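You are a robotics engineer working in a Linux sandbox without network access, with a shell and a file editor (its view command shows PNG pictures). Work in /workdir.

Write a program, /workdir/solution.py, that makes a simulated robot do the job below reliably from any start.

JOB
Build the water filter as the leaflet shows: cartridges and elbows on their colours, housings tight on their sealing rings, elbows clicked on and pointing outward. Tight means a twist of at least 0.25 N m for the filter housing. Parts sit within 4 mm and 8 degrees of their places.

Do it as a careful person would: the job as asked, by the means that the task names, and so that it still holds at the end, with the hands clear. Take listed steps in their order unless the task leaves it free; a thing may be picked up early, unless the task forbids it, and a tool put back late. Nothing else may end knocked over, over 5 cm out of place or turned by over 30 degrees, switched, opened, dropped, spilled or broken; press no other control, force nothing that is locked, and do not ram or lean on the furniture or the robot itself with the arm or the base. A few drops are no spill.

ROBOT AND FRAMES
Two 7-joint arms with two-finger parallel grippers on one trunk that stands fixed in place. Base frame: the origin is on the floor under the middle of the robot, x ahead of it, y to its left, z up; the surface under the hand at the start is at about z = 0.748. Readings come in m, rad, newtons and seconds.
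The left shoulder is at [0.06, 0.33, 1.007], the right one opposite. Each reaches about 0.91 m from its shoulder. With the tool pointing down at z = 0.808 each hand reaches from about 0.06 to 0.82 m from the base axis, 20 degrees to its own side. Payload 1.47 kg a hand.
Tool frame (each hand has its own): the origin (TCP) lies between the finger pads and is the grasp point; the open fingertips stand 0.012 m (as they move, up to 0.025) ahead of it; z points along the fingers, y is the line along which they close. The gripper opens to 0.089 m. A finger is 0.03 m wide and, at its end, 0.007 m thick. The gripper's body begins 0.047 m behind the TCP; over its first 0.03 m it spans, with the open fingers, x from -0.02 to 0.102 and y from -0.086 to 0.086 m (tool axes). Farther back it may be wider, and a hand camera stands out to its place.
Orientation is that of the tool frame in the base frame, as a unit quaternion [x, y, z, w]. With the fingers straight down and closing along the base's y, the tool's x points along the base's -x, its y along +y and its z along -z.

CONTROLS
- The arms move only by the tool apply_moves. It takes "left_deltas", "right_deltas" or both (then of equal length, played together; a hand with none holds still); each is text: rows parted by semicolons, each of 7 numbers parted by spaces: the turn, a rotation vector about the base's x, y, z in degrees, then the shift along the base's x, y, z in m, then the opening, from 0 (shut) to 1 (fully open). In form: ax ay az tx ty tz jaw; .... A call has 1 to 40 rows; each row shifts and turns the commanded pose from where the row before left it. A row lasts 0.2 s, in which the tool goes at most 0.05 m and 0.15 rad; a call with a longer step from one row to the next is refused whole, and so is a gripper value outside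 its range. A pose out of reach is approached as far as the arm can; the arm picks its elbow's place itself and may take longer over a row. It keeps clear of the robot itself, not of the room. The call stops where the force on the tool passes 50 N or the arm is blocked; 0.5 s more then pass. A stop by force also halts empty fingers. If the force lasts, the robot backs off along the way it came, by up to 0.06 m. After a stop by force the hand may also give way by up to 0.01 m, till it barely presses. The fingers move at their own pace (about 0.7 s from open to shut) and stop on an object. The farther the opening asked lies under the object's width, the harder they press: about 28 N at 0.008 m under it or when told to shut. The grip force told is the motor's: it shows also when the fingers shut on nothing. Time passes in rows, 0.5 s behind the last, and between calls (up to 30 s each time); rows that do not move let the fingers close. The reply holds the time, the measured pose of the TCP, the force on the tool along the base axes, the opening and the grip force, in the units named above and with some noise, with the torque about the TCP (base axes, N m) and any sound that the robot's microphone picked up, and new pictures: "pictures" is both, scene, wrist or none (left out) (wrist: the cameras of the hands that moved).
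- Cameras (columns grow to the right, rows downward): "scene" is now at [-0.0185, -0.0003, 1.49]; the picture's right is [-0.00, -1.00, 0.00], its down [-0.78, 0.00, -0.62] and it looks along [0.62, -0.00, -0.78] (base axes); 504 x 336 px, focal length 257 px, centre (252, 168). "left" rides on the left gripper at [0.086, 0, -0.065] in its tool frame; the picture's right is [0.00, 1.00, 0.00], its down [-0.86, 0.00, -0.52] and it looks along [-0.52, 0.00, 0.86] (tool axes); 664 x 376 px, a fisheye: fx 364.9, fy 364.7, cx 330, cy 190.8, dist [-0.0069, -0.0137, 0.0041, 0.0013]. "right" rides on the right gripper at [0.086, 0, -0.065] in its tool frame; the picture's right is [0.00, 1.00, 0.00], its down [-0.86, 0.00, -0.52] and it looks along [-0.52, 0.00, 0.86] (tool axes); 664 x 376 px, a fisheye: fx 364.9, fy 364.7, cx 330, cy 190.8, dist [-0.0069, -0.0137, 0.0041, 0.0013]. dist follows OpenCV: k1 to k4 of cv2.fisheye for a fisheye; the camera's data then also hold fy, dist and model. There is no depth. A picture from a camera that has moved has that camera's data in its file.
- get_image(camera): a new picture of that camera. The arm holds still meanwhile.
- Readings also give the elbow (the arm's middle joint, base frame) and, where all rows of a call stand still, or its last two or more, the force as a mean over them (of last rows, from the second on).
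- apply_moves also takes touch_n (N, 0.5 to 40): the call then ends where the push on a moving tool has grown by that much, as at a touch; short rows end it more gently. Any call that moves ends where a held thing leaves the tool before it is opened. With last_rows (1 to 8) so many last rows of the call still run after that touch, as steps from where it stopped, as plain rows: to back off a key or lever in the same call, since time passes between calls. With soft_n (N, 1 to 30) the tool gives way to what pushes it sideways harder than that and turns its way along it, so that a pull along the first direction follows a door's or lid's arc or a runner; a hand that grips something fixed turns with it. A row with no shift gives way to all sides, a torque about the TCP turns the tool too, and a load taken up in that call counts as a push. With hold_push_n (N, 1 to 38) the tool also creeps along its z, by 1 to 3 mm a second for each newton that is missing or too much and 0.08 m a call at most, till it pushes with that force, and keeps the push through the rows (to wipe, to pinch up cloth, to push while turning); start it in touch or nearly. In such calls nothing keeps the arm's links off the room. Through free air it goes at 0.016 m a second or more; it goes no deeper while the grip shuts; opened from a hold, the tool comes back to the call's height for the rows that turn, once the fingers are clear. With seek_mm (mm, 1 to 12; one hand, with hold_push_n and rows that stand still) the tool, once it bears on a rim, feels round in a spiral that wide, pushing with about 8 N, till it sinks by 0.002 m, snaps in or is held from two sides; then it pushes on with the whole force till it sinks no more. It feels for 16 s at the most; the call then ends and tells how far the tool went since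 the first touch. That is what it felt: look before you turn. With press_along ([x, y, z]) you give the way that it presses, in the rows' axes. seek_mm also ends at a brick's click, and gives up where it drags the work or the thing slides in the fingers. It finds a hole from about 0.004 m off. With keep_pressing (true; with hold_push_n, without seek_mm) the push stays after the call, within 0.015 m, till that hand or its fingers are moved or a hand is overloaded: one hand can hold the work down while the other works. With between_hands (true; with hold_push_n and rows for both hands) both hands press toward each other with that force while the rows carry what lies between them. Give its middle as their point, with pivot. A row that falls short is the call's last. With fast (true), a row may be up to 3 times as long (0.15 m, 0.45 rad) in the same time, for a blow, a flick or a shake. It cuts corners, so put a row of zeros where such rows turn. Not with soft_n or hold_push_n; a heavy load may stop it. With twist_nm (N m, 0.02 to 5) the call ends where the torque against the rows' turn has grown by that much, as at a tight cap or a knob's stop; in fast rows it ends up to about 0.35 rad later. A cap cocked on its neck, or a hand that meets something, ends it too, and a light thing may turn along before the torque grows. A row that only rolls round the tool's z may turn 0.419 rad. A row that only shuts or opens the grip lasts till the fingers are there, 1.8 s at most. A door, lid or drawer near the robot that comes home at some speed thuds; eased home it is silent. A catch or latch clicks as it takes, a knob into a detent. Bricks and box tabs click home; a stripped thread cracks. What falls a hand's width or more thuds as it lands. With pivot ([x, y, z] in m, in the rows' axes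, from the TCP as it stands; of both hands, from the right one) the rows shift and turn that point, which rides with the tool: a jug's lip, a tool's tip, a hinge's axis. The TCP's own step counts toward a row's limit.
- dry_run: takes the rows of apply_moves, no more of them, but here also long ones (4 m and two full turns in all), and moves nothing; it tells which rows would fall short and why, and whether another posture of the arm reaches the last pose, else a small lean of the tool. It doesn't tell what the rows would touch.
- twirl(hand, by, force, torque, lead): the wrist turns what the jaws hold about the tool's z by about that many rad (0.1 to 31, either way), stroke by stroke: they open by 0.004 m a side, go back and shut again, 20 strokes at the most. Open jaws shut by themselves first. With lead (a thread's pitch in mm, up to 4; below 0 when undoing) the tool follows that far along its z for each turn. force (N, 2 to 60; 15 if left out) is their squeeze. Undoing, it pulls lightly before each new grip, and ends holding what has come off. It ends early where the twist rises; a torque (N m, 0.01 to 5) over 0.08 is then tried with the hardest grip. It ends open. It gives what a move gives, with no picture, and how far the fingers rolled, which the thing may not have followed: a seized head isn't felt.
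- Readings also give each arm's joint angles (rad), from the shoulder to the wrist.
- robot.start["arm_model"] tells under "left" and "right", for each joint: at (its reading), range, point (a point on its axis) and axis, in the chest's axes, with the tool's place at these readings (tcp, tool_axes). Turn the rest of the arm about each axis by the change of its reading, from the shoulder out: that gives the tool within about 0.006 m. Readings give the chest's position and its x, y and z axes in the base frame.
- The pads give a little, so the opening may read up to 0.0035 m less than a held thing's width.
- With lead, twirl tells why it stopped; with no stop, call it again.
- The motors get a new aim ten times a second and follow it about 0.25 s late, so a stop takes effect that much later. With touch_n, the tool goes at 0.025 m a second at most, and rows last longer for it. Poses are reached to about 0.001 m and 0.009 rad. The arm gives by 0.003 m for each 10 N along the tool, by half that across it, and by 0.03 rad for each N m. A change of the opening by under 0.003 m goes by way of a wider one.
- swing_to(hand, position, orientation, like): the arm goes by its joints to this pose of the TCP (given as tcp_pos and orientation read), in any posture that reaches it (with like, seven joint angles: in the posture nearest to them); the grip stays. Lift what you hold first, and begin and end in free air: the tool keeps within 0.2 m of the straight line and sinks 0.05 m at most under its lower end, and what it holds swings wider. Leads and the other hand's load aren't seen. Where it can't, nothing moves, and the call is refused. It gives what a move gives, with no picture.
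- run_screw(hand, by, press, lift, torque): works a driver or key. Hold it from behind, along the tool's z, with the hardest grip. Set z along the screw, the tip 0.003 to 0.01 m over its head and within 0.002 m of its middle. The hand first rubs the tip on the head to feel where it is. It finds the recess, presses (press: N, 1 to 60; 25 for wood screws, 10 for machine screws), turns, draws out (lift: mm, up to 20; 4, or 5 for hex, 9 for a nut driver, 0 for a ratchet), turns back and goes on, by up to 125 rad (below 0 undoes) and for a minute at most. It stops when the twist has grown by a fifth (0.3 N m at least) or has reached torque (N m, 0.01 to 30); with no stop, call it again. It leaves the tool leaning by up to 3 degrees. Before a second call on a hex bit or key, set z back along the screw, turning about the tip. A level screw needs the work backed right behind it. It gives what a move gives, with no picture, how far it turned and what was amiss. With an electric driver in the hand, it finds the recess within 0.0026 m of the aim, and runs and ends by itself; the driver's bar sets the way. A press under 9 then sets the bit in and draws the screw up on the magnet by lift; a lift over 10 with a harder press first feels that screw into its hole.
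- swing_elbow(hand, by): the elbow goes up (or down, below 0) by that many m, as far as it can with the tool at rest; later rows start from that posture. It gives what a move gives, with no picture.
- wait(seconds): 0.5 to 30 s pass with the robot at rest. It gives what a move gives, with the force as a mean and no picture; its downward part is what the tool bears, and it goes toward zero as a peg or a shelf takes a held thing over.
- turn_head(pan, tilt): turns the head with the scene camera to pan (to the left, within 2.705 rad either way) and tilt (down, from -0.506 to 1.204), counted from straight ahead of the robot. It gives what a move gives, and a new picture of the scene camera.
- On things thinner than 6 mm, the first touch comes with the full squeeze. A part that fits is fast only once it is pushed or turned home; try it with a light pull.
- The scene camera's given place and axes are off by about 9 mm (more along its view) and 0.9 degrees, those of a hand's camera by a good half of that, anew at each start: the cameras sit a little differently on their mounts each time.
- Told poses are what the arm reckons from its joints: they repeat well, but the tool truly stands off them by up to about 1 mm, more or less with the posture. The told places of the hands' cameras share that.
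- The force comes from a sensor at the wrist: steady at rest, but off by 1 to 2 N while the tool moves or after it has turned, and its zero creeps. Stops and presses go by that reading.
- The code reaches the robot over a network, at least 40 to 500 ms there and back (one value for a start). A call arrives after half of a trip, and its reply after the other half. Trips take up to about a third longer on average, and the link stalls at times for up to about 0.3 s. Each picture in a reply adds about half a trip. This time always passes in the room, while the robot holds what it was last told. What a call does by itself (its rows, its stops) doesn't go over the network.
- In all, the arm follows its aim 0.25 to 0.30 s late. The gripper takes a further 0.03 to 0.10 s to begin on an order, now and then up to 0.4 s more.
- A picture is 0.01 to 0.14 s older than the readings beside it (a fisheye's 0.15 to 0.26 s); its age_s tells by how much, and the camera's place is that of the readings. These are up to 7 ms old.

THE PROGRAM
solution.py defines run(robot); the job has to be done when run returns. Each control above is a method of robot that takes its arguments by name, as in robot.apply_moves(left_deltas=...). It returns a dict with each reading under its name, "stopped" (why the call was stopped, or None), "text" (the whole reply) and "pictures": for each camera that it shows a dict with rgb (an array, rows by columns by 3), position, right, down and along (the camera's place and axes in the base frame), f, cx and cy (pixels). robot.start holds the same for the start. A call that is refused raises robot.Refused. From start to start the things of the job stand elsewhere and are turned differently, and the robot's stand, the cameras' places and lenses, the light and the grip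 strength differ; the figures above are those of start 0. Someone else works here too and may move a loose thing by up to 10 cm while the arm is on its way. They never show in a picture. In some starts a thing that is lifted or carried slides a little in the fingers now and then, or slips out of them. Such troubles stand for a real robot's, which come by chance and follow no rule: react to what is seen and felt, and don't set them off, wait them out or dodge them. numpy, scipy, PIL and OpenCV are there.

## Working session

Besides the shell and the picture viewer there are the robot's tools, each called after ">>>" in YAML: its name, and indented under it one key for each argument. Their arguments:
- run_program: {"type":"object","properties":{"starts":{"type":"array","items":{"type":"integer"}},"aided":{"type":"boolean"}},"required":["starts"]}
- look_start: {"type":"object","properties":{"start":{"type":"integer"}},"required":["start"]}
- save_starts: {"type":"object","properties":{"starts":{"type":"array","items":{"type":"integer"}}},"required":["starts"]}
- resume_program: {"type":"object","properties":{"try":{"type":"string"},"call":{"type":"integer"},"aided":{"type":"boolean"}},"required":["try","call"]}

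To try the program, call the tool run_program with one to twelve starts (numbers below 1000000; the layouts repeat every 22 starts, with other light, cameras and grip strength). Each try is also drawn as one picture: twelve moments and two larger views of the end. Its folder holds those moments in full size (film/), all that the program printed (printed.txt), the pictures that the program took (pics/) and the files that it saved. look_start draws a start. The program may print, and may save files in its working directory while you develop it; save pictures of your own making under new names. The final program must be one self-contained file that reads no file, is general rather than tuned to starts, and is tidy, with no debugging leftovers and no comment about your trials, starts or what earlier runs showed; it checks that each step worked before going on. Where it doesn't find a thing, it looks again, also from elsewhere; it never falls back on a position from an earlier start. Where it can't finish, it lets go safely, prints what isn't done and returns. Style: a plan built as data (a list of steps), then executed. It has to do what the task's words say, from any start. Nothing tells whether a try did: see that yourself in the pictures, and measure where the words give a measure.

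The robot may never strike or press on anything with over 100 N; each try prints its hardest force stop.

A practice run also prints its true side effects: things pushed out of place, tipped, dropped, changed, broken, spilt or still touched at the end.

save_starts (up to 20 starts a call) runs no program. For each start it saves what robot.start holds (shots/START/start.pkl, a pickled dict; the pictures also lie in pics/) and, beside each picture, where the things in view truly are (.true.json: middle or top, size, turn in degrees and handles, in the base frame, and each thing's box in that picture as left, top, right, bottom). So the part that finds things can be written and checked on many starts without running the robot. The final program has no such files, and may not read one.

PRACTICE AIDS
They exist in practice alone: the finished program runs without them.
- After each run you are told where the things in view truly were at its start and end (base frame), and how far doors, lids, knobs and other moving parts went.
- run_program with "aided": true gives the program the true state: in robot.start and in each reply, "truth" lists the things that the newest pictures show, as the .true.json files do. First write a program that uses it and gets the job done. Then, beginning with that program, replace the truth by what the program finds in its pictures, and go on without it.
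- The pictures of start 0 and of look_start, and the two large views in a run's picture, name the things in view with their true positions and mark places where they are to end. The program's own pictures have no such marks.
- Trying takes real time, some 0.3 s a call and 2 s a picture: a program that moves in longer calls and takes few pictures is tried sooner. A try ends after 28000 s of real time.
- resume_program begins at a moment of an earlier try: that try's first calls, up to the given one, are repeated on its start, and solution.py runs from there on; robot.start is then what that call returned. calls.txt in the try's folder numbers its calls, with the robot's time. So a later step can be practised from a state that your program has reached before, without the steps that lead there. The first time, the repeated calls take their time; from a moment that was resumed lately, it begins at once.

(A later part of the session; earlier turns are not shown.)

```bash
cd /workdir && cat src/50_arm.py src/60_scene.py; cat dev/build.py dev/S.py dev/data.py dev/ctx.py dev/t_scene.py
```

```text
# ---------------------------------------------------------------------------
# One arm: its moves, its reach and the room it takes
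# ---------------------------------------------------------------------------

FULL_OPENING = 0.0887
DOWN = pose(np.diag([1.0, -1, -1]))     # fingers down, camera on the side away from the robot
CAMERA = pose([[-0.00061, -0.85592, -0.5171], [1, -0.0005, -0.00036], [0, -0.5171, 0.85592]],
              (0.08658, -0.00018, -0.06483))
ARM_LENGTH, WRIST_BACK, WRIST_ASIDE = 0.643, 0.247, 0.076


class Setback(Exception):
    """A step did not work out; the text says what was seen or felt."""


class Hand:
    def __init__(self, robot, side):
        self.robot, self.side = robot, side
        self.sign = 1 if side == "left" else -1
        self.shoulder = np.array(robot.start["chest position"]) + (0.06, 0.33 * self.sign, 0)
        self.camera = Camera()
        self.read(robot.start)
        self.opening = self.width

    def read(self, reply):
        def reading(name):
            return np.array(reply[f"{self.side}_{name}"])

        self.tool = pose(Rotation.from_quat(reading("orientation")).as_matrix(), reading("tcp_pos"))
        self.force, self.moment = reading("contact_force"), reading("moment")
        self.width = float(reading("width"))
        self.stopped, self.text = reply.get("stopped"), reply.get("text", "")
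        self.reply = reply  # DEV

    def rows(self, poses):
        jaw = min(1, self.opening / FULL_OPENING)
        rows = [np.r_[turn_between(old, new) / DEG, new[:3, 3] - old[:3, 3], jaw]
                for old, new in zip(poses, poses[1:])]
        return {f"{self.side}_deltas": ";".join(" ".join(f"{value:.6f}" for value in row)
                                                for row in rows)}

    def play(self, poses, **options):
        """Go through the poses, one a row; returns why the move stopped early, if it did."""
        poses = [self.tool, *poses]
        for first in range(0, len(poses) - 1, 40):
            self.read(self.robot.apply_moves(**self.rows(poses[first:first + 41]), **options))
            if self.stopped:
                break
        return self.stopped

    def lean_and_roll(self, tools):
        """The tool's lean as a rotation vector, the arm's heading and the roll counted from it."""
        axis = np.cross(-Z, tools[..., :3, 2])
        lean = unit(axis) * np.arctan2(length(axis), -tools[..., 2, 2])[..., None]
        outward = heading((tools[..., :3, 3] - 0.1 * tools[..., :3, 2] - self.shoulder).T)
        front = Rotation.from_rotvec(-lean).apply(tools[..., :3, 0].copy())
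        return lean, outward, wrap(heading(front.T) - outward)

    def stretch(self, start, end, pace=1.0):
        """Poses from start to end that ease in and out and never wind the wrist past its back."""
        ends = np.array([np.r_[tool[:3, 3], lean, outward + roll] for tool in (start, end)
                         for lean, outward, roll in [self.lean_and_roll(tool)]])
        change = ends[1] - ends[0]
        count = int(max(length(change[:3]) / 0.045, length(change[3:]) / 0.12) / pace)
        steps = np.cumsum([0.5] + [1] * count + [0.5, 0.2])
        return [nudge(at[:6]) @ turn(Z * at[6]) @ DOWN
                for at in ends[0] + np.outer(steps / steps[-1], change)]

    def path(self, stations, pace=1.0):
        return [step for start, end in zip(stations, stations[1:])
                if not np.allclose(start, end, atol=1e-5) for step in self.stretch(start, end, pace)]

    def go(self, *stations, pace=1.0):
        """Move through free air and come to rest."""
        if self.play(self.path([self.tool, *stations], pace) + [stations[-1]] * 2):
            raise Setback(f"the {self.side} hand stopped: {self.stopped}")

    def grip(self, opening):
        self.opening = max(0, opening)
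        self.play([self.tool] * 2)

    def look(self):
        picture = self.robot.get_image(camera=self.side)["pictures"][self.side]
        return View(picture, self.tool, self.width, self.camera)

    def wrist(self, tools):
        """Where the forearm ends: behind the tool and beside its axis, toward the shoulder."""
        along = tools[..., :3, 2]
        behind = tools[..., :3, 3] - WRIST_BACK * along
        outward = unit((behind - self.shoulder) * (1, 1, 0))
        return behind - WRIST_ASIDE * unit(np.cross(along, np.cross(Z, outward)))

    def strain(self, tools):
        """0 for poses that the arm takes with ease, up to infinite for those beyond it."""
        wrist = self.wrist(tools)
        span = length(wrist - self.shoulder)
        lean, outward, roll = self.lean_and_roll(tools)
        inward = -(tools[..., 0, 2] * np.cos(outward) + tools[..., 1, 2] * np.sin(outward))
        loads = np.array([(span - 0.57) / (ARM_LENGTH - 0.57), (0.22 - span) / 0.08,
                          (0.2 - wrist[..., 0]) / 0.09, (np.abs(roll) - 60 * DEG) / (85 * DEG),
                          length(lean) / (66 * DEG), inward / 0.6])
        return np.where(loads.max(0) > 1, np.inf, (np.maximum(loads, 0) ** 2).sum(0) / 2)

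    def clearance(self, tools, spheres, solids):
        """For each pose, how far the spheres that ride with the tool keep from the solids."""
        centres = np.einsum("nij,mj->nmi", tools[:, :3, :3], spheres[:, :3]) + tools[:, None, :3, 3]
        centres = np.concatenate([centres, self.wrist(tools)[:, None]], axis=1)
        radii, gaps = np.r_[spheres[:, 3], 0.06], np.full(centres.shape[:2], 0.05)
        for solid in solids:
            near = length(centres - solid.frame[:3, 3]) - radii - solid.size < gaps
            gaps[near] = np.minimum(gaps[near], solid.distance(centres[near]) - radii[near.nonzero()[1]])
        return gaps.min(1)


def hand_spheres(opening, width=None):
    """Spheres (x, y, z, radius) that fill the hand while it shuts from an opening to a width."""
    width = opening if width is None else width
    pad, tip, across = opening / 2, fingertip(width), np.linspace(-0.014, 0.014, 7)
    blocks = [(across, [width / 2 + 0.002], [tip - 0.002], [0.002]),
              (across, [pad + 0.005], fingertip(opening) - np.array([0.002, 0.01]), [0.002]),
              ([-0.01, 0, 0.01], [pad + 0.006], [tip - 0.022, tip - 0.032], [0.006]),
              ([-0.008, 0.008], [pad + 0.011], [tip - 0.047], [0.011]),
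              ([-0.008, 0.008], [pad + 0.026], [tip - 0.061], [0.014]),
              ([0], [0.012, pad / 2 + 0.033], [-0.068], [0.021]),
              ([0.055, 0.088], [0.012], [-0.062, -0.085], [0.016]),
              ([0.06], [0.005], [-0.12], [0.025]),
              ([0], [0.02], [-0.105, -0.135], [0.04]),
              ([0], [0.003], [-0.18, -0.22, -0.26], [0.045])]
    half = np.array([sphere for block in blocks for sphere in itertools.product(*block)])
    return np.vstack([half, half * (1, -1, 1, 1)])


# ---------------------------------------------------------------------------
# What is known of the workplace
# ---------------------------------------------------------------------------

TABLE_HEIGHT = 0.748
WORKPLACE = ((0.2, 1.05), (-0.7, 0.75))
FOUND = 0.45        # the least rating at which a thing counts as seen
LOOSELY = (0.01, 0.01, 0.006, 0.2, 0.2, 0.3)


@dataclass(eq=False)
class Part:
    name: str
    kind: Kind
    colour: str
    shade: float = 0.0          # log(brightness / white), to tell grey parts apart
    frame: np.ndarray = None    # where it was last seen
    known: bool = False         # whether it is still there
    seat: np.ndarray = None     # its pose on the base, once it is there

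    @property
    def middle(self):
        return carry(self.frame, Z * self.kind.height / 2)


class Scene:
    def __init__(self, parts):
        self.parts = parts
        self.base = self.board = self.leaflet = self.table = None

    def move_base(self, frame):
        self.base = frame
        for part in self.parts:
            if part.seat is not None:
                part.frame = frame @ part.seat

    def hiders(self, without=None):
        """The solids that block the view; without is a part, or the kind of the base."""
        things = [(kind, frame) for kind, frame in ((BASE, self.base), (LEAFLET, self.leaflet))
                  if frame is not None and kind is not without]
        things += [(part.kind, part.frame) for part in self.parts if part.known and part is not without]
        return [solid.moved(frame) for kind, frame in things for solid in kind.shape.solids]

    def obstacles(self, without=None):
        solids = [box((0.15, 2), (-2, 2), (0, TABLE_HEIGHT))] + self.hiders(without)
        solids += [solid.moved(self.board) for solid in BOARD.solids]
        return solids + [tube(part.kind.radius, 0, part.kind.height).moved(part.frame)
                         for part in self.parts
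                         if part.known and part.kind is HOUSING and part is not without]

    def floor(self, xs, ys):
        """A grid of the points on which things can rest, with z = 0 beyond the table."""
        points = grid(xs, ys)
        for solid in (self.table, BOARD.solids[0].moved(self.board),
                      BASE.shape.solids[0].moved(self.base)):
            level = solid.frame[2, 3]
            points[solid.distance(points * (1, 1, 0) + Z * level) < 0, 2] = level + solid.half[2]
        return points

    def find_base(self, views):
        floor = grid(*WORKPLACE) + Z * (TABLE_HEIGHT + BOARD_HEIGHT)
        rated = search(BASE, "blue", views, floor, self.hiders(BASE), 5)
        log("base", [round(r[0], 2) for r in rated])  # DEV
        if not rated or rated[0][0] < 0.12:
            raise Setback("the filter base was not seen")
        self.move_base(rated[0][1])

    def find_fixtures(self, views):
        floor = grid(*WORKPLACE) + Z * TABLE_HEIGHT
        table, board = patch("wood", views, floor), patch("green", views, floor + Z * BOARD_HEIGHT)
        leaflets = search(LEAFLET, "white", views, floor, self.hiders(LEAFLET), 3)
        if table is None or board is None or not leaflets or leaflets[0][0] < FOUND:
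            raise Setback("the table, the board or the leaflet was not seen")
        self.table, self.leaflet = slab(table, 0.04), leaflets[0][1]
        frame = slab(board, 0).frame
        _, self.board = refine(BOARD, frame @ turn(Z * np.pi * (frame[0, 1] < 0)), views,
                               (0.01, 0.01, 1e-5, 1e-5, 1e-5, 0.05), reaches=(12, 8, 4, 2))

    def find_parts(self, views, region=WORKPLACE):
        """Look in the views for every part whose place is not known, the large ones first."""
        lost = sorted((part for part in self.parts if not part.known),
                      key=lambda part: (-part.kind.height, part.colour))
        for (kind, colour), alike in itertools.groupby(lost, lambda part: (part.kind, part.colour)):
            alike, frames, taken = list(alike), [], self.hiders()
            for score, frame in search(kind, colour, views, self.floor(*region), self.hiders(),
                                       4 + 2 * len(alike)):
                free = np.median(distance_to(taken, carry(frame, kind.core))) > 0.001
                if score > FOUND and free and len(frames) < len(alike):
                    frames.append(frame)
                    taken.append(tube(kind.radius + 0.005, -0.02, kind.height + 0.02).moved(frame))
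                    log("found", colour, kind.name, score, frame[:3, 3], frame[:3, 2])  # DEV
            shades = [shade_of(views, carry(frame, kind.core), self.hiders()) for frame in frames]
            misfit = np.subtract.outer([part.shade for part in alike], shades) ** 2
            for which, where in zip(*linear_sum_assignment(misfit)):
                alike[which].frame, alike[which].known = frames[where], True


MOUNT_SPREAD = (0.004, 0.004, 0.007, 0.007, 0.007, 0.007)


def fit_fingers(camera, views):
    """Learn a camera's mount from the fingers, which alone stay sharp in the mean of its views."""
    mean = copy.copy(views[0])
    mean.image = np.mean([view.image for view in views], axis=0)
    fingers = Sight(mean, finger_outline(mean.width), lambda x: inverse(CAMERA @ nudge(x[:6])),
                    masked=False)
    starts = itertools.product((-0.006, 0, 0.006), (-0.006, 0, 0.006), (-0.009, 0, 0.009))
    mount, _ = max((align([fingers], MOUNT_SPREAD, (20, 14, 8, 4, 2), (*start, 0, 0, 0))
                    for start in starts), key=lambda fit: fit[1])
    camera.mount = nudge(mount)
    for view in views:
        view.set_camera(camera)
    return fingers, mount


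def calibrate(camera, views, base):
    """Refine a camera's mount and learn its white on the base, whose pose is returned."""
    fingers, mount = fit_fingers(camera, views)
    sights = [Sight(view, BASE.shape,
                    lambda x, view=view: inverse(view.told @ nudge(x[:6])) @ base @ nudge(x[6:]))
              for view in views]
    x, score = align([fingers, *sights], MOUNT_SPREAD + (0.01, 0.01, 0.0005, 1e-4, 1e-4, 0.05),
                     (12, 8, 6, 4, 3, 2), np.r_[mount, np.zeros(6)])
    log("calibrate", mount * 1000, x * 1000, score)  # DEV
    base, camera.mount = base @ nudge(x[6:]), nudge(x[:6])
    spots = carry(base, WHITE_SPOTS)
    whites = np.vstack([sample(view.image, view.project(spots))[view.shows(spots)] for view in views])
    if score < 0.6 or len(whites) == 0:
        raise Setback("the filter base did not fit the pictures")
    camera.white = np.median(whites, axis=0)
    for view in views:
        view.set_camera(camera)
    return base
import glob,sys
def text(pat='*'): return ''.join(open(f).read() for f in sorted(glob.glob('/workdir/src/[0-9]*.py')))
if __name__=='__main__':
    open('/workdir/solution.py','w').write(text()+''.join(open(f).read() for f in sys.argv[1:]))
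import glob as _g
OFFLINE=True
for _f in sorted(_g.glob('/workdir/src/[0-9]*.py')): exec(compile(open(_f).read(),_f,'exec'),globals())
def mkview(r,mount=np.eye(4),white=np.full(3,170.)):
    h=r['hand']; st=r['state']
    return View(r['pic'],pose(Rotation.from_quat(st[h+'_orientation']).as_matrix(),st[h+'_tcp_pos']),st[h+'_width'],Camera(mount,white))
def draw(sight,x,sc=3,crop=True,pad=20,gamma=0.7):
    sight.match(x,2)
    im=(255*(np.clip(sight.view.image,0,255)/255)**gamma).astype(np.uint8)[...,::-1]
    p=sight.pixels
    lo=np.maximum(p.min(0)-pad,0).astype(int) if crop and len(p) else np.zeros(2,int); hi=(p.max(0)+pad).astype(int) if crop and len(p) else np.array([664,376])
    im=cv2.resize(im[lo[1]:hi[1],lo[0]:hi[0]],None,fx=sc,fy=sc,interpolation=cv2.INTER_CUBIC)
    for q,o,w in zip(p,sight.offsets,sight.weights):
        cv2.circle(im,tuple((((q-lo+0.5)*sc-0.5)*16).astype(int)),20,(0,255,0) if abs(o)<1 and w>0.5 else (0,0,255),-1,cv2.LINE_AA,4)
    return im
def sheet(ims,f='/workdir/dev/a.png',W=1800):
    rows=[[]];w=0
    for i in ims:
        if w+i.shape[1]>W and rows[-1]: rows.append([]);w=0
        rows[-1].append(i);w+=i.shape[1]
    W=max(sum(i.shape[1] for i in r) for r in rows)
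    out=[]
    for r in rows:
        H=max(i.shape[0] for i in r); a=np.hstack([cv2.copyMakeBorder(i,0,H-i.shape[0],0,0,0) for i in r]); out.append(cv2.copyMakeBorder(a,0,0,0,W-a.shape[1],0))
    cv2.imwrite(f,np.vstack(out))
import pickle,glob,numpy as np
STARTS=[1,3,4,6,7,9,10,11,17,18,19,21]
def recs(s,run='007'):
    out=[]
    for f in sorted(glob.glob(f'/workdir/runs/{run}_start{s}/0*.pkl')):
        d=pickle.load(open(f,'rb')); d['hand']=list(d['pictures'])[0]; d['pic']=d['pictures'][d['hand']]; d['kind']=f.split('/')[-1][3:-4]; d['file']=f; out.append(d)
    return out
def truth(s,run='007'):
    out=[]
    for r in recs(s,run):
        for t in r['truth']:
            if not any(o['name']==t['name'] and np.linalg.norm(np.subtract(o['centre'],t['centre']))<0.02 for o in out): out.append(t)
    return out
from S import *
from data import *
import time
np.set_printoptions(suppress=True,linewidth=200,precision=3)
_,XS=pickle.load(open('/workdir/dev/fitbase.pkl','rb'))
def ctx(s):
    T=truth(s); t=[t for t in T if 'base' in t['name']][0]; x=XS[s]; B=shift([*t['centre'][:2],0.796])@turn(Z*t['yaw']*DEG)@nudge([x[12],x[13],0,0,0,x[14]])
    V=[]
    for k,h in enumerate(('left','right')):
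        R=[r for r in recs(s) if r['hand']==h]; m=nudge(x[6*k:6*k+6]); vs=[mkview(r,m) for r in R]
        wp=carry(B,BASE.core); W=np.median(np.vstack([sample(v.image,v.project(wp))[v.shows(wp)] for v in vs]),0)
        for r,v in zip(R,vs): v.set_camera(Camera(m,W)); v.kind=r['kind']; v.hand=h
        V+=vs
    return T,B,V
def nearest(T,name,c):
    return min([t for t in T if all(w in t['name'] for w in name)],key=lambda t:length(np.array(t['centre'])-c))
from ctx import *
import sys,io,contextlib
from multiprocessing import Pool
cv2.setNumThreads(1)
def parts(): return [Part('red elbow',ELBOW,'red'),Part('blue elbow',ELBOW,'blue'),Part('white cartridge',CARTRIDGE,'grey',-.2),Part('black cartridge',CARTRIDGE,'grey',-1.7),Part('blue cartridge',CARTRIDGE,'blue')]+[Part('ring',RING,'dark line') for _ in range(3)]+[Part('housing',HOUSING,'pale') for _ in range(3)]
def one(s):
  with contextlib.redirect_stdout(io.StringIO()) as o:
    T=truth(s); sc=Scene(parts()); V=[]; t0=time.time()
    for k,h in enumerate(('left','right')):
        R=[r for r in recs(s) if r['hand']==h]; vs=[mkview(r) for r in R[:4]]; cam=Camera()
        fit_fingers(cam,vs); sc.base=None; sc.find_base(vs)
        vs.append(mkview(R[5])); sc.base=calibrate(cam,vs,levelled(sc.base,.796)); V+=vs
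        d=inverse(nudge(XS[s][6*k:6*k+6]))@cam.mount; print('mount',d[:3,3]*1000,turn_between(pose(),d)*1000,time.time()-t0)
    sc.find_fixtures(V); sc.find_parts(V)
    for p in sc.parts:
        t=nearest(T,p.name.split(),p.middle) if p.known else None
        if t is None or length(p.middle-t['centre'])>.008: print('BAD',p.name,t)
        if p.colour=='grey': print('shade',p.name,shade_of(V,carry(p.frame,p.kind.core),sc.hiders(p)))
    print('time',time.time()-t0)
  return s,o.getvalue(),sc
if __name__=='__main__':
    for s,o,sc in Pool(2).imap(one,[int(a) for a in sys.argv[1:]] or STARTS): print(s); print(o)
```

View /workdir/start0/pics/000_scene.png

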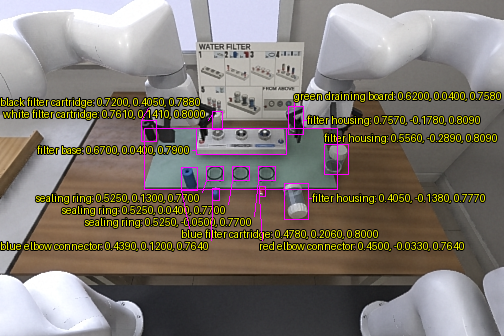

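```bash
cd /workdir; ls runs/007_start9 runs/007_start9/pics runs/006_start0 runs/006_start0/pics runs/005_start0/pics runs/004_start0/pics; cat dev/mont.py; cat dev/lib1.py; cat runs/006_start0/printed.txt | head -80
```

```text
runs/004_start0/pics:
000_left.json
000_left.png
000_right.json
000_right.png
000_scene.json
000_scene.png
003_left.json
003_left.png
006_left.json
006_left.png
008_left.json
008_left.png
010_left.json
010_left.png
013_left.json
013_left.png
016_left.json
016_left.png
019_left.json
019_left.png
021_left.json
021_left.png
023_left.json
023_left.png
026_left.json
026_left.png
028_left.json
028_left.png
030_left.json
030_left.png
034_right.json
034_right.png
036_right.json
036_right.png
039_right.json
039_right.png
041_right.json
041_right.png
045_scene.json
045_scene.png

runs/005_start0/pics:
000_left.json
000_left.png
000_right.json
000_right.png
000_scene.json
000_scene.png
004_left.json
004_left.png
007_left.json
007_left.png
010_left.json
010_left.png
012_left.json
012_left.png
014_left.json
014_left.png
017_left.json
017_left.png
019_left.json
019_left.png
021_left.json
021_left.png
024_left.json
024_left.png
027_left.json
027_left.png
030_left.json
030_left.png
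032_left.json
032_left.png
034_left.json
034_left.png
037_left.json
037_left.png
042_left.json
042_left.png
044_left.json
044_left.png
046_left.json
046_left.png
049_left.json
049_left.png
051_left.json
051_left.png
053_left.json
053_left.png
059_right.json
059_right.png
061_right.json
061_right.png
064_right.json
064_right.png
066_right.json
066_right.png
068_right.json
068_right.png
071_right.json
071_right.png
073_right.json
073_right.png
076_right.json
076_right.png
078_right.json
078_right.png
082_right.json
082_right.png
084_right.json
084_right.png
087_right.json
087_right.png
090_right.json
090_right.png
095_right.json
095_right.png
097_right.json
097_right.png
099_right.json
099_right.png
102_right.json
102_right.png
104_right.json
104_right.png
106_right.json
106_right.png

runs/006_start0:
000e.pkl
001e.pkl
002e.pkl
003e.pkl
004e.pkl
005e.pkl
006e.pkl
007r.pkl
008r.pkl
009r.pkl
010r.pkl
011r.pkl
012r.pkl
013c.pkl
014c.pkl
015c.pkl
016c.pkl
017c.pkl
018c.pkl
019h.pkl
020h.pkl
021h.pkl
calls.txt
film
film.png
pics
printed.txt
solution.py

runs/006_start0/pics:
000_left.json
000_left.png
000_right.json
000_right.png
000_scene.json
000_scene.png
011_right.json
011_right.png
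014_right.json
014_right.png
016_right.json
016_right.png
021_right.json
021_right.png
024_right.json
024_right.png
036_right.json
036_right.png
046_right.json
046_right.png
054_right.json
054_right.png
056_right.json
056_right.png
058_right.json
058_right.png
063_right.json
063_right.png
066_right.json
066_right.png
069_right.json
069_right.png
076_right.json
076_right.png
080_right.json
080_right.png
085_right.json
085_right.png
087_right.json
087_right.png
094_right.json
094_right.png
098_right.json
098_right.png
104_right.json
104_right.png
107_right.json
107_right.png
111_right.json
111_right.png

runs/007_start9:
000s.pkl
001s.pkl
002s.pkl
003s.pkl
004base.pkl
005base.pkl
006car.pkl
007car.pkl
008car.pkl
009con.pkl
010s.pkl
011s.pkl
012s.pkl
013s.pkl
014base.pkl
015base.pkl
016hou.pkl
017hou.pkl
018hou.pkl
019con.pkl
020scene.pkl
calls.txt
film
film.png
log.txt
pics
printed.txt
solution.py

runs/007_start9/pics:
000_left.json
000_left.png
000_right.json
000_right.png
000_scene.json
000_scene.png
005_left.json
005_left.png
007_left.json
007_left.png
010_left.json
010_left.png
012_left.json
012_left.png
015_left.json
015_left.png
018_left.json
018_left.png
021_left.json
021_left.png
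023_left.json
023_left.png
026_left.json
026_left.png
028_left.json
028_left.png
032_right.json
032_right.png
035_right.json
035_right.png
037_right.json
037_right.png
040_right.json
040_right.png
042_right.json
042_right.png
045_right.json
045_right.png
048_right.json
048_right.png
050_right.json
050_right.png
053_right.json
053_right.png
055_right.json
055_right.png
058_scene.json
058_scene.png
import sys,cv2,numpy as np,pickle
# usage: mont.py out cols scale flip files...
out,cols,sc,flip=sys.argv[1],int(sys.argv[2]),float(sys.argv[3]),int(sys.argv[4])
ims=[]
for f in sys.argv[5:]:
    if f.endswith('.pkl'):
        d=pickle.load(open(f,'rb')); 
        im=(list(d['pictures'].values())[0]['rgb'] if 'pictures' in d else d['rgb'])[...,::-1].copy()
    else: im=cv2.imread(f)
    if flip: im=im[::-1,::-1].copy()
    im=cv2.resize(im,None,fx=sc,fy=sc,interpolation=cv2.INTER_CUBIC if sc>1 else cv2.INTER_AREA)
    cv2.putText(im,f.split('/')[-1][:-4],(3,14),0,0.5,(0,255,255),1)
    ims.append(im)
H=max(i.shape[0] for i in ims);W=max(i.shape[1] for i in ims)
ims=[cv2.copyMakeBorder(i,0,H-i.shape[0],0,W-i.shape[1],0) for i in ims]
while len(ims)%cols: ims.append(ims[0]*0)
cv2.imwrite(out,np.vstack([np.hstack(ims[i:i+cols]) for i in range(0,len(ims),cols)]))
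import numpy as np, cv2, pickle, time
from scipy.spatial.transform import Rotation as Rot
R0=np.diag([1.,-1,-1])
SH={'left':np.array([0.06,0.33,1.007]),'right':np.array([0.06,-0.33,1.007])}
def rv(v): return Rot.from_rotvec(v).as_matrix()
def rz(a): return rv([0,0,np.radians(a)])
def ry(a): return rv([0,np.radians(a),0])
def ori(yaw,tilt=0): return rz(yaw)@ry(-tilt)@R0
def tip(w): return -0.030+np.sqrt(0.055**2-(w/2-0.009)**2)
def split(R):
    z=R[:,2]; ax=np.cross([0,0,-1],z); n=np.linalg.norm(ax)
    lean=ax/max(n,1e-9)*np.arctan2(n,-z[2]); x=rv(-lean)@R[:,0]
    return lean,np.arctan2(x[1],x[0])
def wrap(a): return (a+np.pi)%(2*np.pi)-np.pi
CAMP=np.array([0.086,0,-0.065]); CAMA=np.array([-0.5175,0,0.8557])
STD=None
class Bot:
    def __init__(s,robot):
        s.r=robot; s.last=robot.start; s.jaw={h:min(1,robot.start[h+'_width']/0.0887) if robot.start[h+'_grasp_force']<5 else 0 for h in('left','right')}; s.n=0
    def pose(s,h): return np.array(s.last[h+'_tcp_pos']),Rot.from_quat(s.last[h+'_orientation']).as_matrix()
    def say(s,h,tag):
        r=s.last
        ex={k:v for k,v in r.items() if not (k.startswith(('left_','right_','chest','head')) or k in('t','text','stopped','pictures','truth') or 'joints allow' in k)}
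        print(h[0],r['t'],tag,'p',r[h+'_tcp_pos'],'F',r[h+'_contact_force'],'M',r[h+'_moment'],'w',r[h+'_width'],r[h+'_grasp_force'],'q',np.degrees(r[h+'_joint angles']).round().astype(int),r['stopped'] or '',ex or '')
    def rows(s,h,rows,tag='rows',**kw):
        for i in range(0,len(rows),40):
            txt=';'.join(' '.join('%.5f'%v for v in r) for r in rows[i:i+40])
            s.last=s.r.apply_moves(**{h+'_deltas':txt},**kw)
            if s.last['stopped']: break
        if tag: s.say(h,tag)
        return s.last
    def still(s,h,n,**kw): return s.rows(h,[[0]*6+[s.jaw[h]]]*n,**kw)
    def grip(s,h,w): s.jaw[h]=min(1,w/0.0887); return s.still(h,2,tag='grip')
    def go(s,h,p=None,R=None,step=0.04,rstep=0.12,tail=2,ease=True,**kw):
        p0,Ra=s.pose(h)
        p=p0 if p is None else np.array(p,float); R=Ra if R is None else R
        def par(p,R):
            lean,yaw=split(R); d=p-0.247*R[:,2]-SH[h]; az=np.arctan2(d[1],d[0]); return lean,az+wrap(yaw-az)
        (l0,y0),(l1,y1)=par(p0,Ra),par(p,R)
        n=int(max(1,np.ceil(np.linalg.norm(p-p0)/step),np.ceil(np.hypot(np.linalg.norm(l1-l0),y1-y0)/rstep)))
        w=np.array([0.5]+[1]*(n-1)+[0.5,0.2]) if ease else np.ones(n); ts=np.cumsum(w)/w.sum()
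        rows=[];pp,Rp=p0,Ra
        for t in ts:
            pn=p0+(p-p0)*t; Rn=rv(l0+(l1-l0)*t)@rv([0,0,y0+(y1-y0)*t])@R0
            rows.append(list(np.degrees(Rot.from_matrix(Rn@Rp.T).as_rotvec()))+list(pn-pp)+[s.jaw[h]]); pp,Rp=pn,Rn
        s.rows(h,rows+[[0]*6+[s.jaw[h]]]*tail,tag=None,**kw)
        p1,R1=s.pose(h)
        s.say(h,f'go err {((p1-p)*1000).round(1)} {np.degrees(Rot.from_matrix(R1@R.T).as_rotvec()).round(1)}')
        return s.last
    def by(s,h,d,**kw): return s.go(h,s.pose(h)[0]+d,**kw)
    def down(s,h,d,f,step=0.002):
        n=int(np.ceil(d/step)); return s.rows(h,[[0,0,0,0,0,-d/n,s.jaw[h]]]*n,touch_n=f,tag='down')
    def snap(s,cam,name,show=None):
        r=s.r.get_image(camera=cam); r['state']={k:v for k,v in s.last.items() if k!='pictures'}
        pickle.dump(r,open(f'{s.n:03d}{name}.pkl','wb')); s.n+=1
        if show: print('   TRUTH',[(t['name'],t['centre'],t['yaw'],t['tilt'],{k:v for k,v in t.items() if k not in('name','centre','yaw','tilt','size','box','foot_top_z')}) for t in r['truth'] if show in t['name'] or 'base' in t['name']])
        return r
    def view(s,h,target,R,dist,name):
        c=np.array(target)-R@CAMA*dist
        s.go(h,c-R@CAMP,R)
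        return s.snap(h,name)
l 6.9 go err [ 1.3  0.5 -0.3] [-0.1  0.   0. ] p [0.3513, 0.5005, 1.0497] F [-0.2, -0.1, 0.4] M [-0.02, -0.01, -0.03] w 0.0887 0.0 q [-12 -29 -15 129  -7  79 -23]  
r 13.8 go err [0.4 0.9 0.4] [ 0.   0.1 -0.2] p [0.4364, 0.0009, 1.0004] F [-1.4, 0.2, -0.4] M [0.03, -0.22, 0.05] w 0.0887 0.0 q [ 70   6 -30 105   3  70  39]  
r 16.1 go err [-1.   0.4 -0.4] [ 0.1 -0.2  0.3] p [0.435, 0.1204, 0.8996] F [-1.5, 0.1, -0.6] M [0.05, -0.23, 0.04] w 0.0887 0.0 q [ 74  28 -30  94  16  61  40]  
r 17.6 grip p [0.435, 0.1203, 0.8998] F [-1.5, 0.3, -0.9] M [0.02, -0.23, 0.04] w 0.0452 0.1 q [ 74  28 -30  94  16  61  40]  
r 19.7 go err [ 0.9 -0.5 -0. ] [-0.2  0.  -0.1] p [0.4369, 0.1195, 0.815] F [-1.4, 0.2, 0.0] M [0.05, -0.22, 0.05] w 0.0452 0.0 q [ 74  36 -28  98  20  52  37]  
r 21.4 go err [0.  0.1 0.3] [ 0.2  0.1 -0.2] p [0.436, 0.1201, 0.7853] F [-1.5, 0.5, -0.6] M [0.0, -0.23, 0.05] w 0.0452 0.1 q [ 72  38 -26  99  22  48  36]  
r 23.0 go err [ 0.3  0.  -0.5] [-0.3  0.   0.3] p [0.4363, 0.12, 0.7845] F [-1.6, 0.3, -0.5] M [0.02, -0.24, 0.05] w 0.0452 0.0 q [ 72  39 -26  98  22  48  36]  
r 24.7 grip p [0.4362, 0.12, 0.7844] F [-1.6, 0.5, -0.2] M [0.0, -0.25, 0.05] w 0.02 27.6 q [ 72  39 -26  98  22  48  36]  
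   TRUTH [('filter base', [0.67, 0.04, 0.79], -90.0, 0, {}), ('blue elbow connector', [0.44, 0.12, 0.765], 0.0, 0, {})]
r 27.2 go err [-0.8  0.1  0.6] [0. 0. 0.] p [0.4352, 0.1201, 0.9056] F [-1.3, 0.4, -0.5] M [0.01, -0.2, 0.05] w 0.02 28.0 q [ 74  28 -29  93  15  63  41]  
   TRUTH [('filter base', [0.67, 0.04, 0.79], -90.0, 0, {}), ('blue elbow connector', [0.439, 0.12, 0.886], 0.0, 0, {})]
r 31.7 go err [0.1 0.2 0.7] [ 0.  -0.2 -0.2] p [0.6531, -0.1088, 0.9057] F [-1.5, 0.3, -0.3] M [0.0, -0.24, 0.04] w 0.02 27.9 q [ 51  44 -47  77  32  72  93]  
r 33.6 go err [ 0.1  0.4 -0.5] [ 0.  -0.2 -0.2] p [0.6531, -0.1086, 0.8545] F [-1.2, -0.2, -0.3] M [0.07, -0.19, 0.04] w 0.02 27.4 q [ 51  47 -45  81  34  66  92]  
r 35.3 go err [-0.2 -0.5 -0.2] [-0.   0.5  0.4] p [0.6528, -0.1095, 0.8548] F [-1.1, 0.2, -0.3] M [0.03, -0.16, 0.04] w 0.02 28.2 q [ 51  47 -44  80  34  67  92]  
   TRUTH [('filter base', [0.67, 0.04, 0.79], -90.0, 0, {}), ('blue elbow connector', [0.653, -0.113, 0.835], -90.0, 0, {})]
r 37.4 down p [0.6529, -0.109, 0.8482] F [-0.3, 0.4, 0.2] M [0.01, -0.04, 0.0] w 0.02 28.1 q [ 50  47 -44  80  34  66  92] stopped in row 6 (right hand): the force on the tool changed by as much as was asked; the commanded pose now lies on the row's line, as far along as the tool got {'stopped in row 6 (right hand)': "the force on the tool changed by as much as was asked; the commanded pose now lies on the row's line, as far along as the tool got"}
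   TRUTH [('filter base', [0.67, 0.04, 0.79], -90.0, 0, {}), ('blue elbow connector', [0.653, -0.113, 0.828], -90.0, 0, {})]
r 38.9 rows p [0.6529, -0.1093, 0.8482] F [-0.4, 2.1, 2.2] M [0.09, -0.02, -0.01] w 0.02 27.6 q [ 50  47 -44  81  34  66  91]  
r 40.1 rows p [0.6528, -0.1092, 0.8481] F [-1.2, 1.5, 3.5] M [0.09, 0.03, 0.0] w 0.02 28.1 q [ 50  47 -44  80  34  66  91]  
r 41.5 rows p [0.653, -0.1091, 0.8477] F [-2.0, 1.4, 5.1] M [0.07, 0.05, 0.01] w 0.02 27.3 q [ 50  47 -44  81  34  66  91]  
r 42.8 rows p [0.653, -0.1087, 0.8473] F [-2.3, 1.4, 6.0] M [0.07, 0.1, 0.0] w 0.02 28.1 q [ 50  47 -44  80  34  66  91]  
r 44.0 rows p [0.6524, -0.1089, 0.8441] F [-1.7, 2.4, 3.8] M [0.1, -0.01, 0.0] w 0.02 27.5 q [ 50  48 -44  81  34  66  91]  
r 45.3 rows p [0.6522, -0.1087, 0.8427] F [-0.4, 2.0, 3.0] M [0.16, 0.01, -0.01] w 0.02 28.4 q [ 50  48 -44  81  34  65  91]  
r 46.6 rows p [0.6525, -0.1084, 0.8413] F [-2.3, 2.7, 3.8] M [0.02, 0.07, -0.01] w 0.02 28.1 q [ 50  48 -43  81  34  66  91]  
r 47.9 rows p [0.6524, -0.1085, 0.8413] F [-0.6, 2.5, 3.5] M [0.07, 0.04, 0.0] w 0.02 27.6 q [ 50  48 -43  81  34  65  91]  
r 49.2 rows p [0.6524, -0.1085, 0.8409] F [-1.8, 2.0, 6.0] M [0.07, 0.08, -0.01] w 0.02 28.0 q [ 50  48 -43  81  34  65  91]  
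   TRUTH [('filter base', [0.67, 0.04, 0.79], -90.0, 0, {}), ('blue elbow connector', [0.652, -0.112, 0.821], -90.0, 3, {})]
r 50.7 rows p [0.6524, -0.1085, 0.8409] F [0.2, 2.5, 1.9] M [0.08, 0.0, -0.01] w 0.02 28.0 q [ 50  48 -43  81  34  65  91]  
r 52.0 rows p [0.6523, -0.1084, 0.8409] F [1.9, 3.0, -1.4] M [0.08, -0.04, -0.01] w 0.02 28.1 q [ 50  48 -43  81  34  65  91]  
r 53.3 rows p [0.6524, -0.1084, 0.8409] F [1.5, 3.0, -3.2] M [0.13, -0.02, -0.01] w 0.02 27.6 q [ 50  48 -43  81  34  65  91]  
r 54.5 rows p [0.6521, -0.1086, 0.8428] F [1.5, 2.9, -3.1] M [0.13, -0.03, -0.01] w 0.02 27.9 q [ 50  48 -43  81  34  66  91]  
r 55.8 rows p [0.6522, -0.1088, 0.8463] F [-0.4, 2.3, -0.8] M [0.16, -0.02, -0.01] w 0.02 27.5 q [ 50  47 -43  81  34  66  92]  
r 57.1 grip p [0.6526, -0.1096, 0.8475] F [0.1, -0.4, -0.4] M [0.06, 0.0, -0.01] w 0.0448 0.0 q [ 51  47 -44  81  34  66  92]  
r 59.0 go err [-0.1 -0.2  0.1] [0. 0. 0.] p [0.6525, -0.1098, 0.9276] F [-0.3, -0.2, -0.4] M [0.04, -0.05, -0.01] w 0.0448 0.1 q [ 50  42 -45  74  30  75  94]  
   TRUTH [('filter base', [0.67, 0.04, 0.79], -90.0, 0, {}), ('blue elbow connector', [0.652, -0.113, 0.827], -90.0, 5, {})]
r 60.5 grip p [0.6525, -0.1097, 0.9275] F [-0.1, -0.2, -0.4] M [0.03, -0.02, -0.01] w 0.072 0.0 q [ 50  42 -45  74  30  75  94]  
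r 64.8 go err [-0.6  0.2  0.1] [ 0.1  0.  -0.1] p [0.5244, -0.0498, 0.9074] F [-0.2, -0.2, -0.2] M [0.04, -0.04, 0.01] w 0.072 0.1 q [ 61  20 -33 105  13  59  23]  
r 67.0 go err [0.8 0.2 0.2] [ 0.1  0.  -0.1] p [0.5258, -0.0498, 0.8075] F [-1.0, -0.5, -0.3] M [0.1, -0.16, 0.01] w 0.072 0.0 q [ 59  29 -30 110  20  46  17]  
r 68.6 go err [-0.1 -0.5 -0.4] [ 0.1  0.  -0.1] p [0.5249, -0.0505, 0.7869] F [-0.1, -0.2, 0.1] M [0.04, -0.02, 0.01] w 0.072 0.0 q [ 58  32 -29 111  22  43  17]  
r 70.3 go err [-0.4  0.1  0.9] [-0.5  0.   0.5] p [0.5246, -0.0499, 0.7882] F [-0.6, -0.3, -0.6] M [0.06, -0.1, 0.01] w 0.072 0.0 q [ 58  32 -29 110  21  44  17]  
r 72.4 grip p [0.5246, -0.05, 0.7882] F [-0.6, -0.2, -0.4] M [0.04, -0.11, 0.01] w 0.0589 27.5 q [ 58  32 -29 110  21  44  17]  
   TRUTH [('filter base', [0.67, 0.04, 0.79], -90.0, 0, {}), ('sealing ring', [0.525, 0.13, 0.77], -90.0, 0, {}), ('sealing ring', [0.525, 0.04, 0.77], -90.0, 0, {}), ('sealing ring', [0.525, -0.05, 0.772], -90.0, 4, {})]
r 74.5 go err [ 0.8  0.2 -0.5] [0. 0. 0.] p [0.5258, -0.0498, 0.8668] F [-0.7, -0.3, -0.8] M [0.06, -0.11, 0.0] w 0.0589 27.6 q [ 60  23 -32 107  15  54  21]  
   TRUTH [('filter base', [0.67, 0.04, 0.79], -90.0, 0, {}), ('sealing ring', [0.525, 0.13, 0.77], -90.0, 0, {}), ('sealing ring', [0.525, 0.04, 0.77], -90.0, 0, {}), ('sealing ring', [0.526, -0.05, 0.85], -90.0, 4, {})]
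r 77.0 go err [-0.6  0.1 -0.2] [ 0.3 -0.2 -0.1] p [0.6844, -0.0499, 0.8651] F [-0.8, -0.5, -0.1] M [0.09, -0.13, 0.01] w 0.0589 27.2 q [ 39  53 -28  59  23  72  14]  
r 78.7 go err [0.  0.1 0.6] [-0.2  0.2 -0.1] p [0.685, -0.0499, 0.8409] F [-0.2, -0.2, -0.4] M [0.05, -0.03, 0.0] w 0.0589 28.1 q [ 39  55 -27  59  23  71  14]  
r 80.4 go err [-0.3  0.1  0.1] [-0.2  0.2 -0.2] p [0.6847, -0.0499, 0.8404] F [-0.9, -0.1, -0.5] M [0.03, -0.14, 0.01] w 0.0589 27.8 q [ 39  55 -27  59  23  70  14]  
   TRUTH [('filter base', [0.67, 0.04, 0.79], -90.0, 0, {}), ('sealing ring', [0.525, 0.13, 0.77], -90.0, 0, {}), ('sealing ring', [0.525, 0.04, 0.77], -90.0, 0, {}), ('sealing ring', [0.685, -0.05, 0.824], -91.0, 3, {})]
r 82.4 down p [0.6849, -0.0493, 0.8331] F [0.1, 0.0, 0.8] M [0.0, 0.06, 0.01] w 0.0589 27.5 q [ 39  55 -27  60  23  69  14] stopped in row 6 (right hand): the force on the tool changed by as much as was asked; the commanded pose now lies on the row's line, as far along as the tool got {'stopped in row 6 (right hand)': "the force on the tool changed by as much as was asked; the commanded pose now lies on the row's line, as far along as the tool got"}
   TRUTH [('filter base', [0.67, 0.04, 0.79], -90.0, 0, {}), ('sealing ring', [0.525, 0.13, 0.77], -90.0, 0, {}), ('sealing ring', [0.525, 0.04, 0.77], -90.0, 0, {}), ('sealing ring', [0.685, -0.05, 0.816], -90.0, 3, {})]
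r 83.9 grip p [0.6849, -0.0504, 0.833] F [0.3, -0.1, 0.1] M [0.01, 0.04, 0.0] w 0.0727 0.0 q [ 39  55 -27  61  23  69  14]  
r 85.8 go err [ 0.3  0.2 -0.2] [0. 0. 0.] p [0.6852, -0.0502, 0.9128] F [0.4, 0.2, -0.1] M [-0.04, 0.06, 0.0] w 0.0727 0.1 q [ 37  52 -27  52  21  80  16]  
   TRUTH [('filter base', [0.67, 0.04, 0.79], -90.0, 0, {}), ('sealing ring', [0.525, 0.13, 0.77], -90.0, 0, {}), ('sealing ring', [0.525, 0.04, 0.77], -90.0, 0, {}), ('sealing ring', [0.684, -0.049, 0.809], -91.0, 23, {})]
r 88.1 go err [-0.2  0.3  0.1] [0. 0. 0.] p [0.5998, -0.0497, 0.9501] F [0.5, -0.3, 0.0] M [0.05, 0.08, 0.0] w 0.0727 0.0 q [ 49  31 -30  81  16  72  18]  
r 91.2 go err [ 0.7 -0.2  0.5] [ 0.2  0.1 -0.2] p [0.4787, 0.2058, 0.9405] F [0.5, 0.1, -0.2] M [-0.02, 0.09, 0.0] w 0.0727 0.0 q [ 59  49 -16  51  12  82   7]  
r 93.3 go err [-0.1  0.1 -0.1] [0.2 0.1 0.2] p [0.4779, 0.2061, 0.8399] F [0.6, 0.2, 0.1] M [-0.04, 0.09, 0.0] w 0.0727 0.1 q [ 62  51 -17  63  15  67   5]  
r 95.0 go err [-0.1  0.1 -0.1] [-0.4  0.1  0.2] p [0.4779, 0.2061, 0.8399] F [0.6, 0.4, 0.2] M [-0.06, 0.08, 0.0] w 0.0727 0.0 q [ 62  52 -17  63  14  68   5]  
r 96.7 grip p [0.478, 0.2061, 0.84] F [0.6, 0.1, 0.1] M [-0.02, 0.08, 0.0] w 0.0344 27.4 q [ 62  52 -17  63  14  68   6]  
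r 99.0 go err [ 0.3  0.1 -0.3] [0. 0. 0.] p [0.4783, 0.2061, 0.9597] F [0.7, 0.1, -1.2] M [-0.01, 0.11, -0.01] w 0.0344 27.9 q [ 59  51 -17  44  13  87   8]  
   TRUTH [('filter base', [0.67, 0.04, 0.79], -90.0, 0, {}), ('blue filter cartridge', [0.478, 0.206, 0.92], 113.0, 0, {})]
r 102.5 go err [0.1 0.1 0.3] [ 0.2 -0.3 -0.1] p [0.6851, -0.0499, 0.9363] F [0.5, 0.0, -0.8] M [-0.01, 0.08, -0.01] w 0.0344 28.0 q [ 33  51 -19  49  15  82 -21]  
r 104.2 go err [-0.7  0.5  0.1] [-0.2 -0.2  0.4] p [0.6843, -0.0495, 0.9061] F [0.6, 0.0, -0.6] M [0.0, 0.09, 0.0] w 0.0344 28.0 q [ 34  51 -19  54  15  77 -22]  
r 105.9 go err [0.6 0.  0.2] [ 0.1  0.3 -0.1] p [0.6856, -0.05, 0.9062] F [0.5, 0.2, -0.8] M [-0.04, 0.07, -0.01] w 0.0344 27.7 q [ 33  52 -19  52  15  78 -22]  
   TRUTH [('filter base', [0.67, 0.04, 0.79], -90.0, 0, {}), ('blue filter cartridge', [0.685, -0.05, 0.866], 113.0, 1, {})]
r 107.9 down p [0.6856, -0.0503, 0.8999] F [0.4, -0.2, 0.3] M [0.02, 0.05, 0.0] w 0.0344 27.6 q [ 33  52 -19  53  15  77 -22] stopped in row 6 (right hand): the force on the tool changed by as much as was asked; the commanded pose now lies on the row's line, as far along as the tool got {'stopped in row 6 (right hand)': "the force on the tool changed by as much as was asked; the commanded pose now lies on the row's line, as far along as the tool got"}
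   TRUTH [('filter base', [0.67, 0.04, 0.79], -90.0, 0, {}), ('blue filter cartridge', [0.686, -0.05, 0.86], 113.0, 1, {})]
r 109.4 rows p [0.6857, -0.0503, 0.8999] F [0.1, -0.4, 2.3] M [0.04, 0.04, 0.01] w 0.0344 28.2 q [ 33  52 -19  53  15  77 -22]  
r 110.7 rows p [0.6856, -0.0504, 0.8999] F [-0.2, -0.3, 3.4] M [0.01, 0.06, 0.01] w 0.0344 27.7 q [ 33  52 -19  53  15  77 -22]  
r 112.0 rows p [0.6857, -0.0503, 0.8999] F [-0.5, -0.5, 4.8] M [-0.01, 0.1, 0.01] w 0.0344 27.3 q [ 33  52 -19  53  15  77 -22]  
r 113.3 rows p [0.6857, -0.0503, 0.8999] F [-0.7, -0.7, 6.2] M [-0.01, 0.13, 0.01] w 0.0344 28.1 q [ 33  52 -19  53  15  77 -22]  
r 114.5 rows p [0.686, -0.05, 0.8999] F [-1.2, -0.8, 8.5] M [0.0, 0.16, 0.0] w 0.0344 28.5 q [ 33  52 -19  53  15  77 -22]  
   TRUTH [('filter base', [0.67, 0.04, 0.79], -90.0, 0, {}), ('blue filter cartridge', [0.686, -0.05, 0.86], 113.0, 1, {})]
r 117.1 grip p [0.6859, -0.0499, 0.8999] F [0.2, 0.0, 0.1] M [-0.01, 0.02, 0.0] w 0.0599 0.1 q [ 33  52 -19  53  15  78 -22]  
r 119.0 go err [-0.5 -0.6 -6.6] [0. 0. 0.] p [0.6854, -0.0505, 0.9433] F [-0.2, -0.1, 0.1] M [0.02, -0.03, 0.0] w 0.0599 0.1 q [ 32  52 -18  45  14  85 -21]  
   TRUTH [('filter base', [0.67, 0.04, 0.79], -90.0, 0, {}), ('blue filter cartridge', [0.693, -0.049, 0.85], 112.0, 18, {})]
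r 120.7 grip p [0.6854, -0.0504, 0.9434] F [-0.1, -0.2, 0.2] M [0.05, -0.02, 0.0] w 0.0887 0.1 q [ 32  52 -18  45  14  85 -21]  
r 123.6 go err [0.3 0.6 0.8] [-0.3 -0.1  0. ] p [0.5563, -0.2884, 0.9558] F [-0.2, -0.2, 0.1] M [0.04, -0.02, 0.0] w 0.0887 0.0 q [ 36   7 -32 112   4  62   2]  
r 125.7 go err [-0.4 -0.7 -0.9] [0.2 0.1 0.1] p [0.5556, -0.2897, 0.8541] F [0.0, -0.6, 0.4] M [0.1, 0.0, 0.0] w 0.0887 0.1 q [ 36  16 -32 120  12  48  -4]  
r 127.4 go err [-0.3  0.4  0.5] [0.2 0.1 0.1] p [0.5557, -0.2886, 0.8555] F [-0.2, -0.1, 0.1] M [0.02, -0.03, 0.01] w 0.0887 0.1 q [ 36  16 -32 120  12  48  -4]  
r 129.0 grip p [0.5562, -0.2883, 0.8555] F [0.0, -0.1, 0.3] M [0.02, 0.07, 0.01] w 0.0589 27.8 q [ 36  16 -33 119  11  48  -3]  
```

```bash
cd /workdir && python dev/mont.py dev/a.png 3 0.9 0 $(ls runs/007_start9/pics/*.png | head -15 | tail -12)
```

```text
(no output)
```

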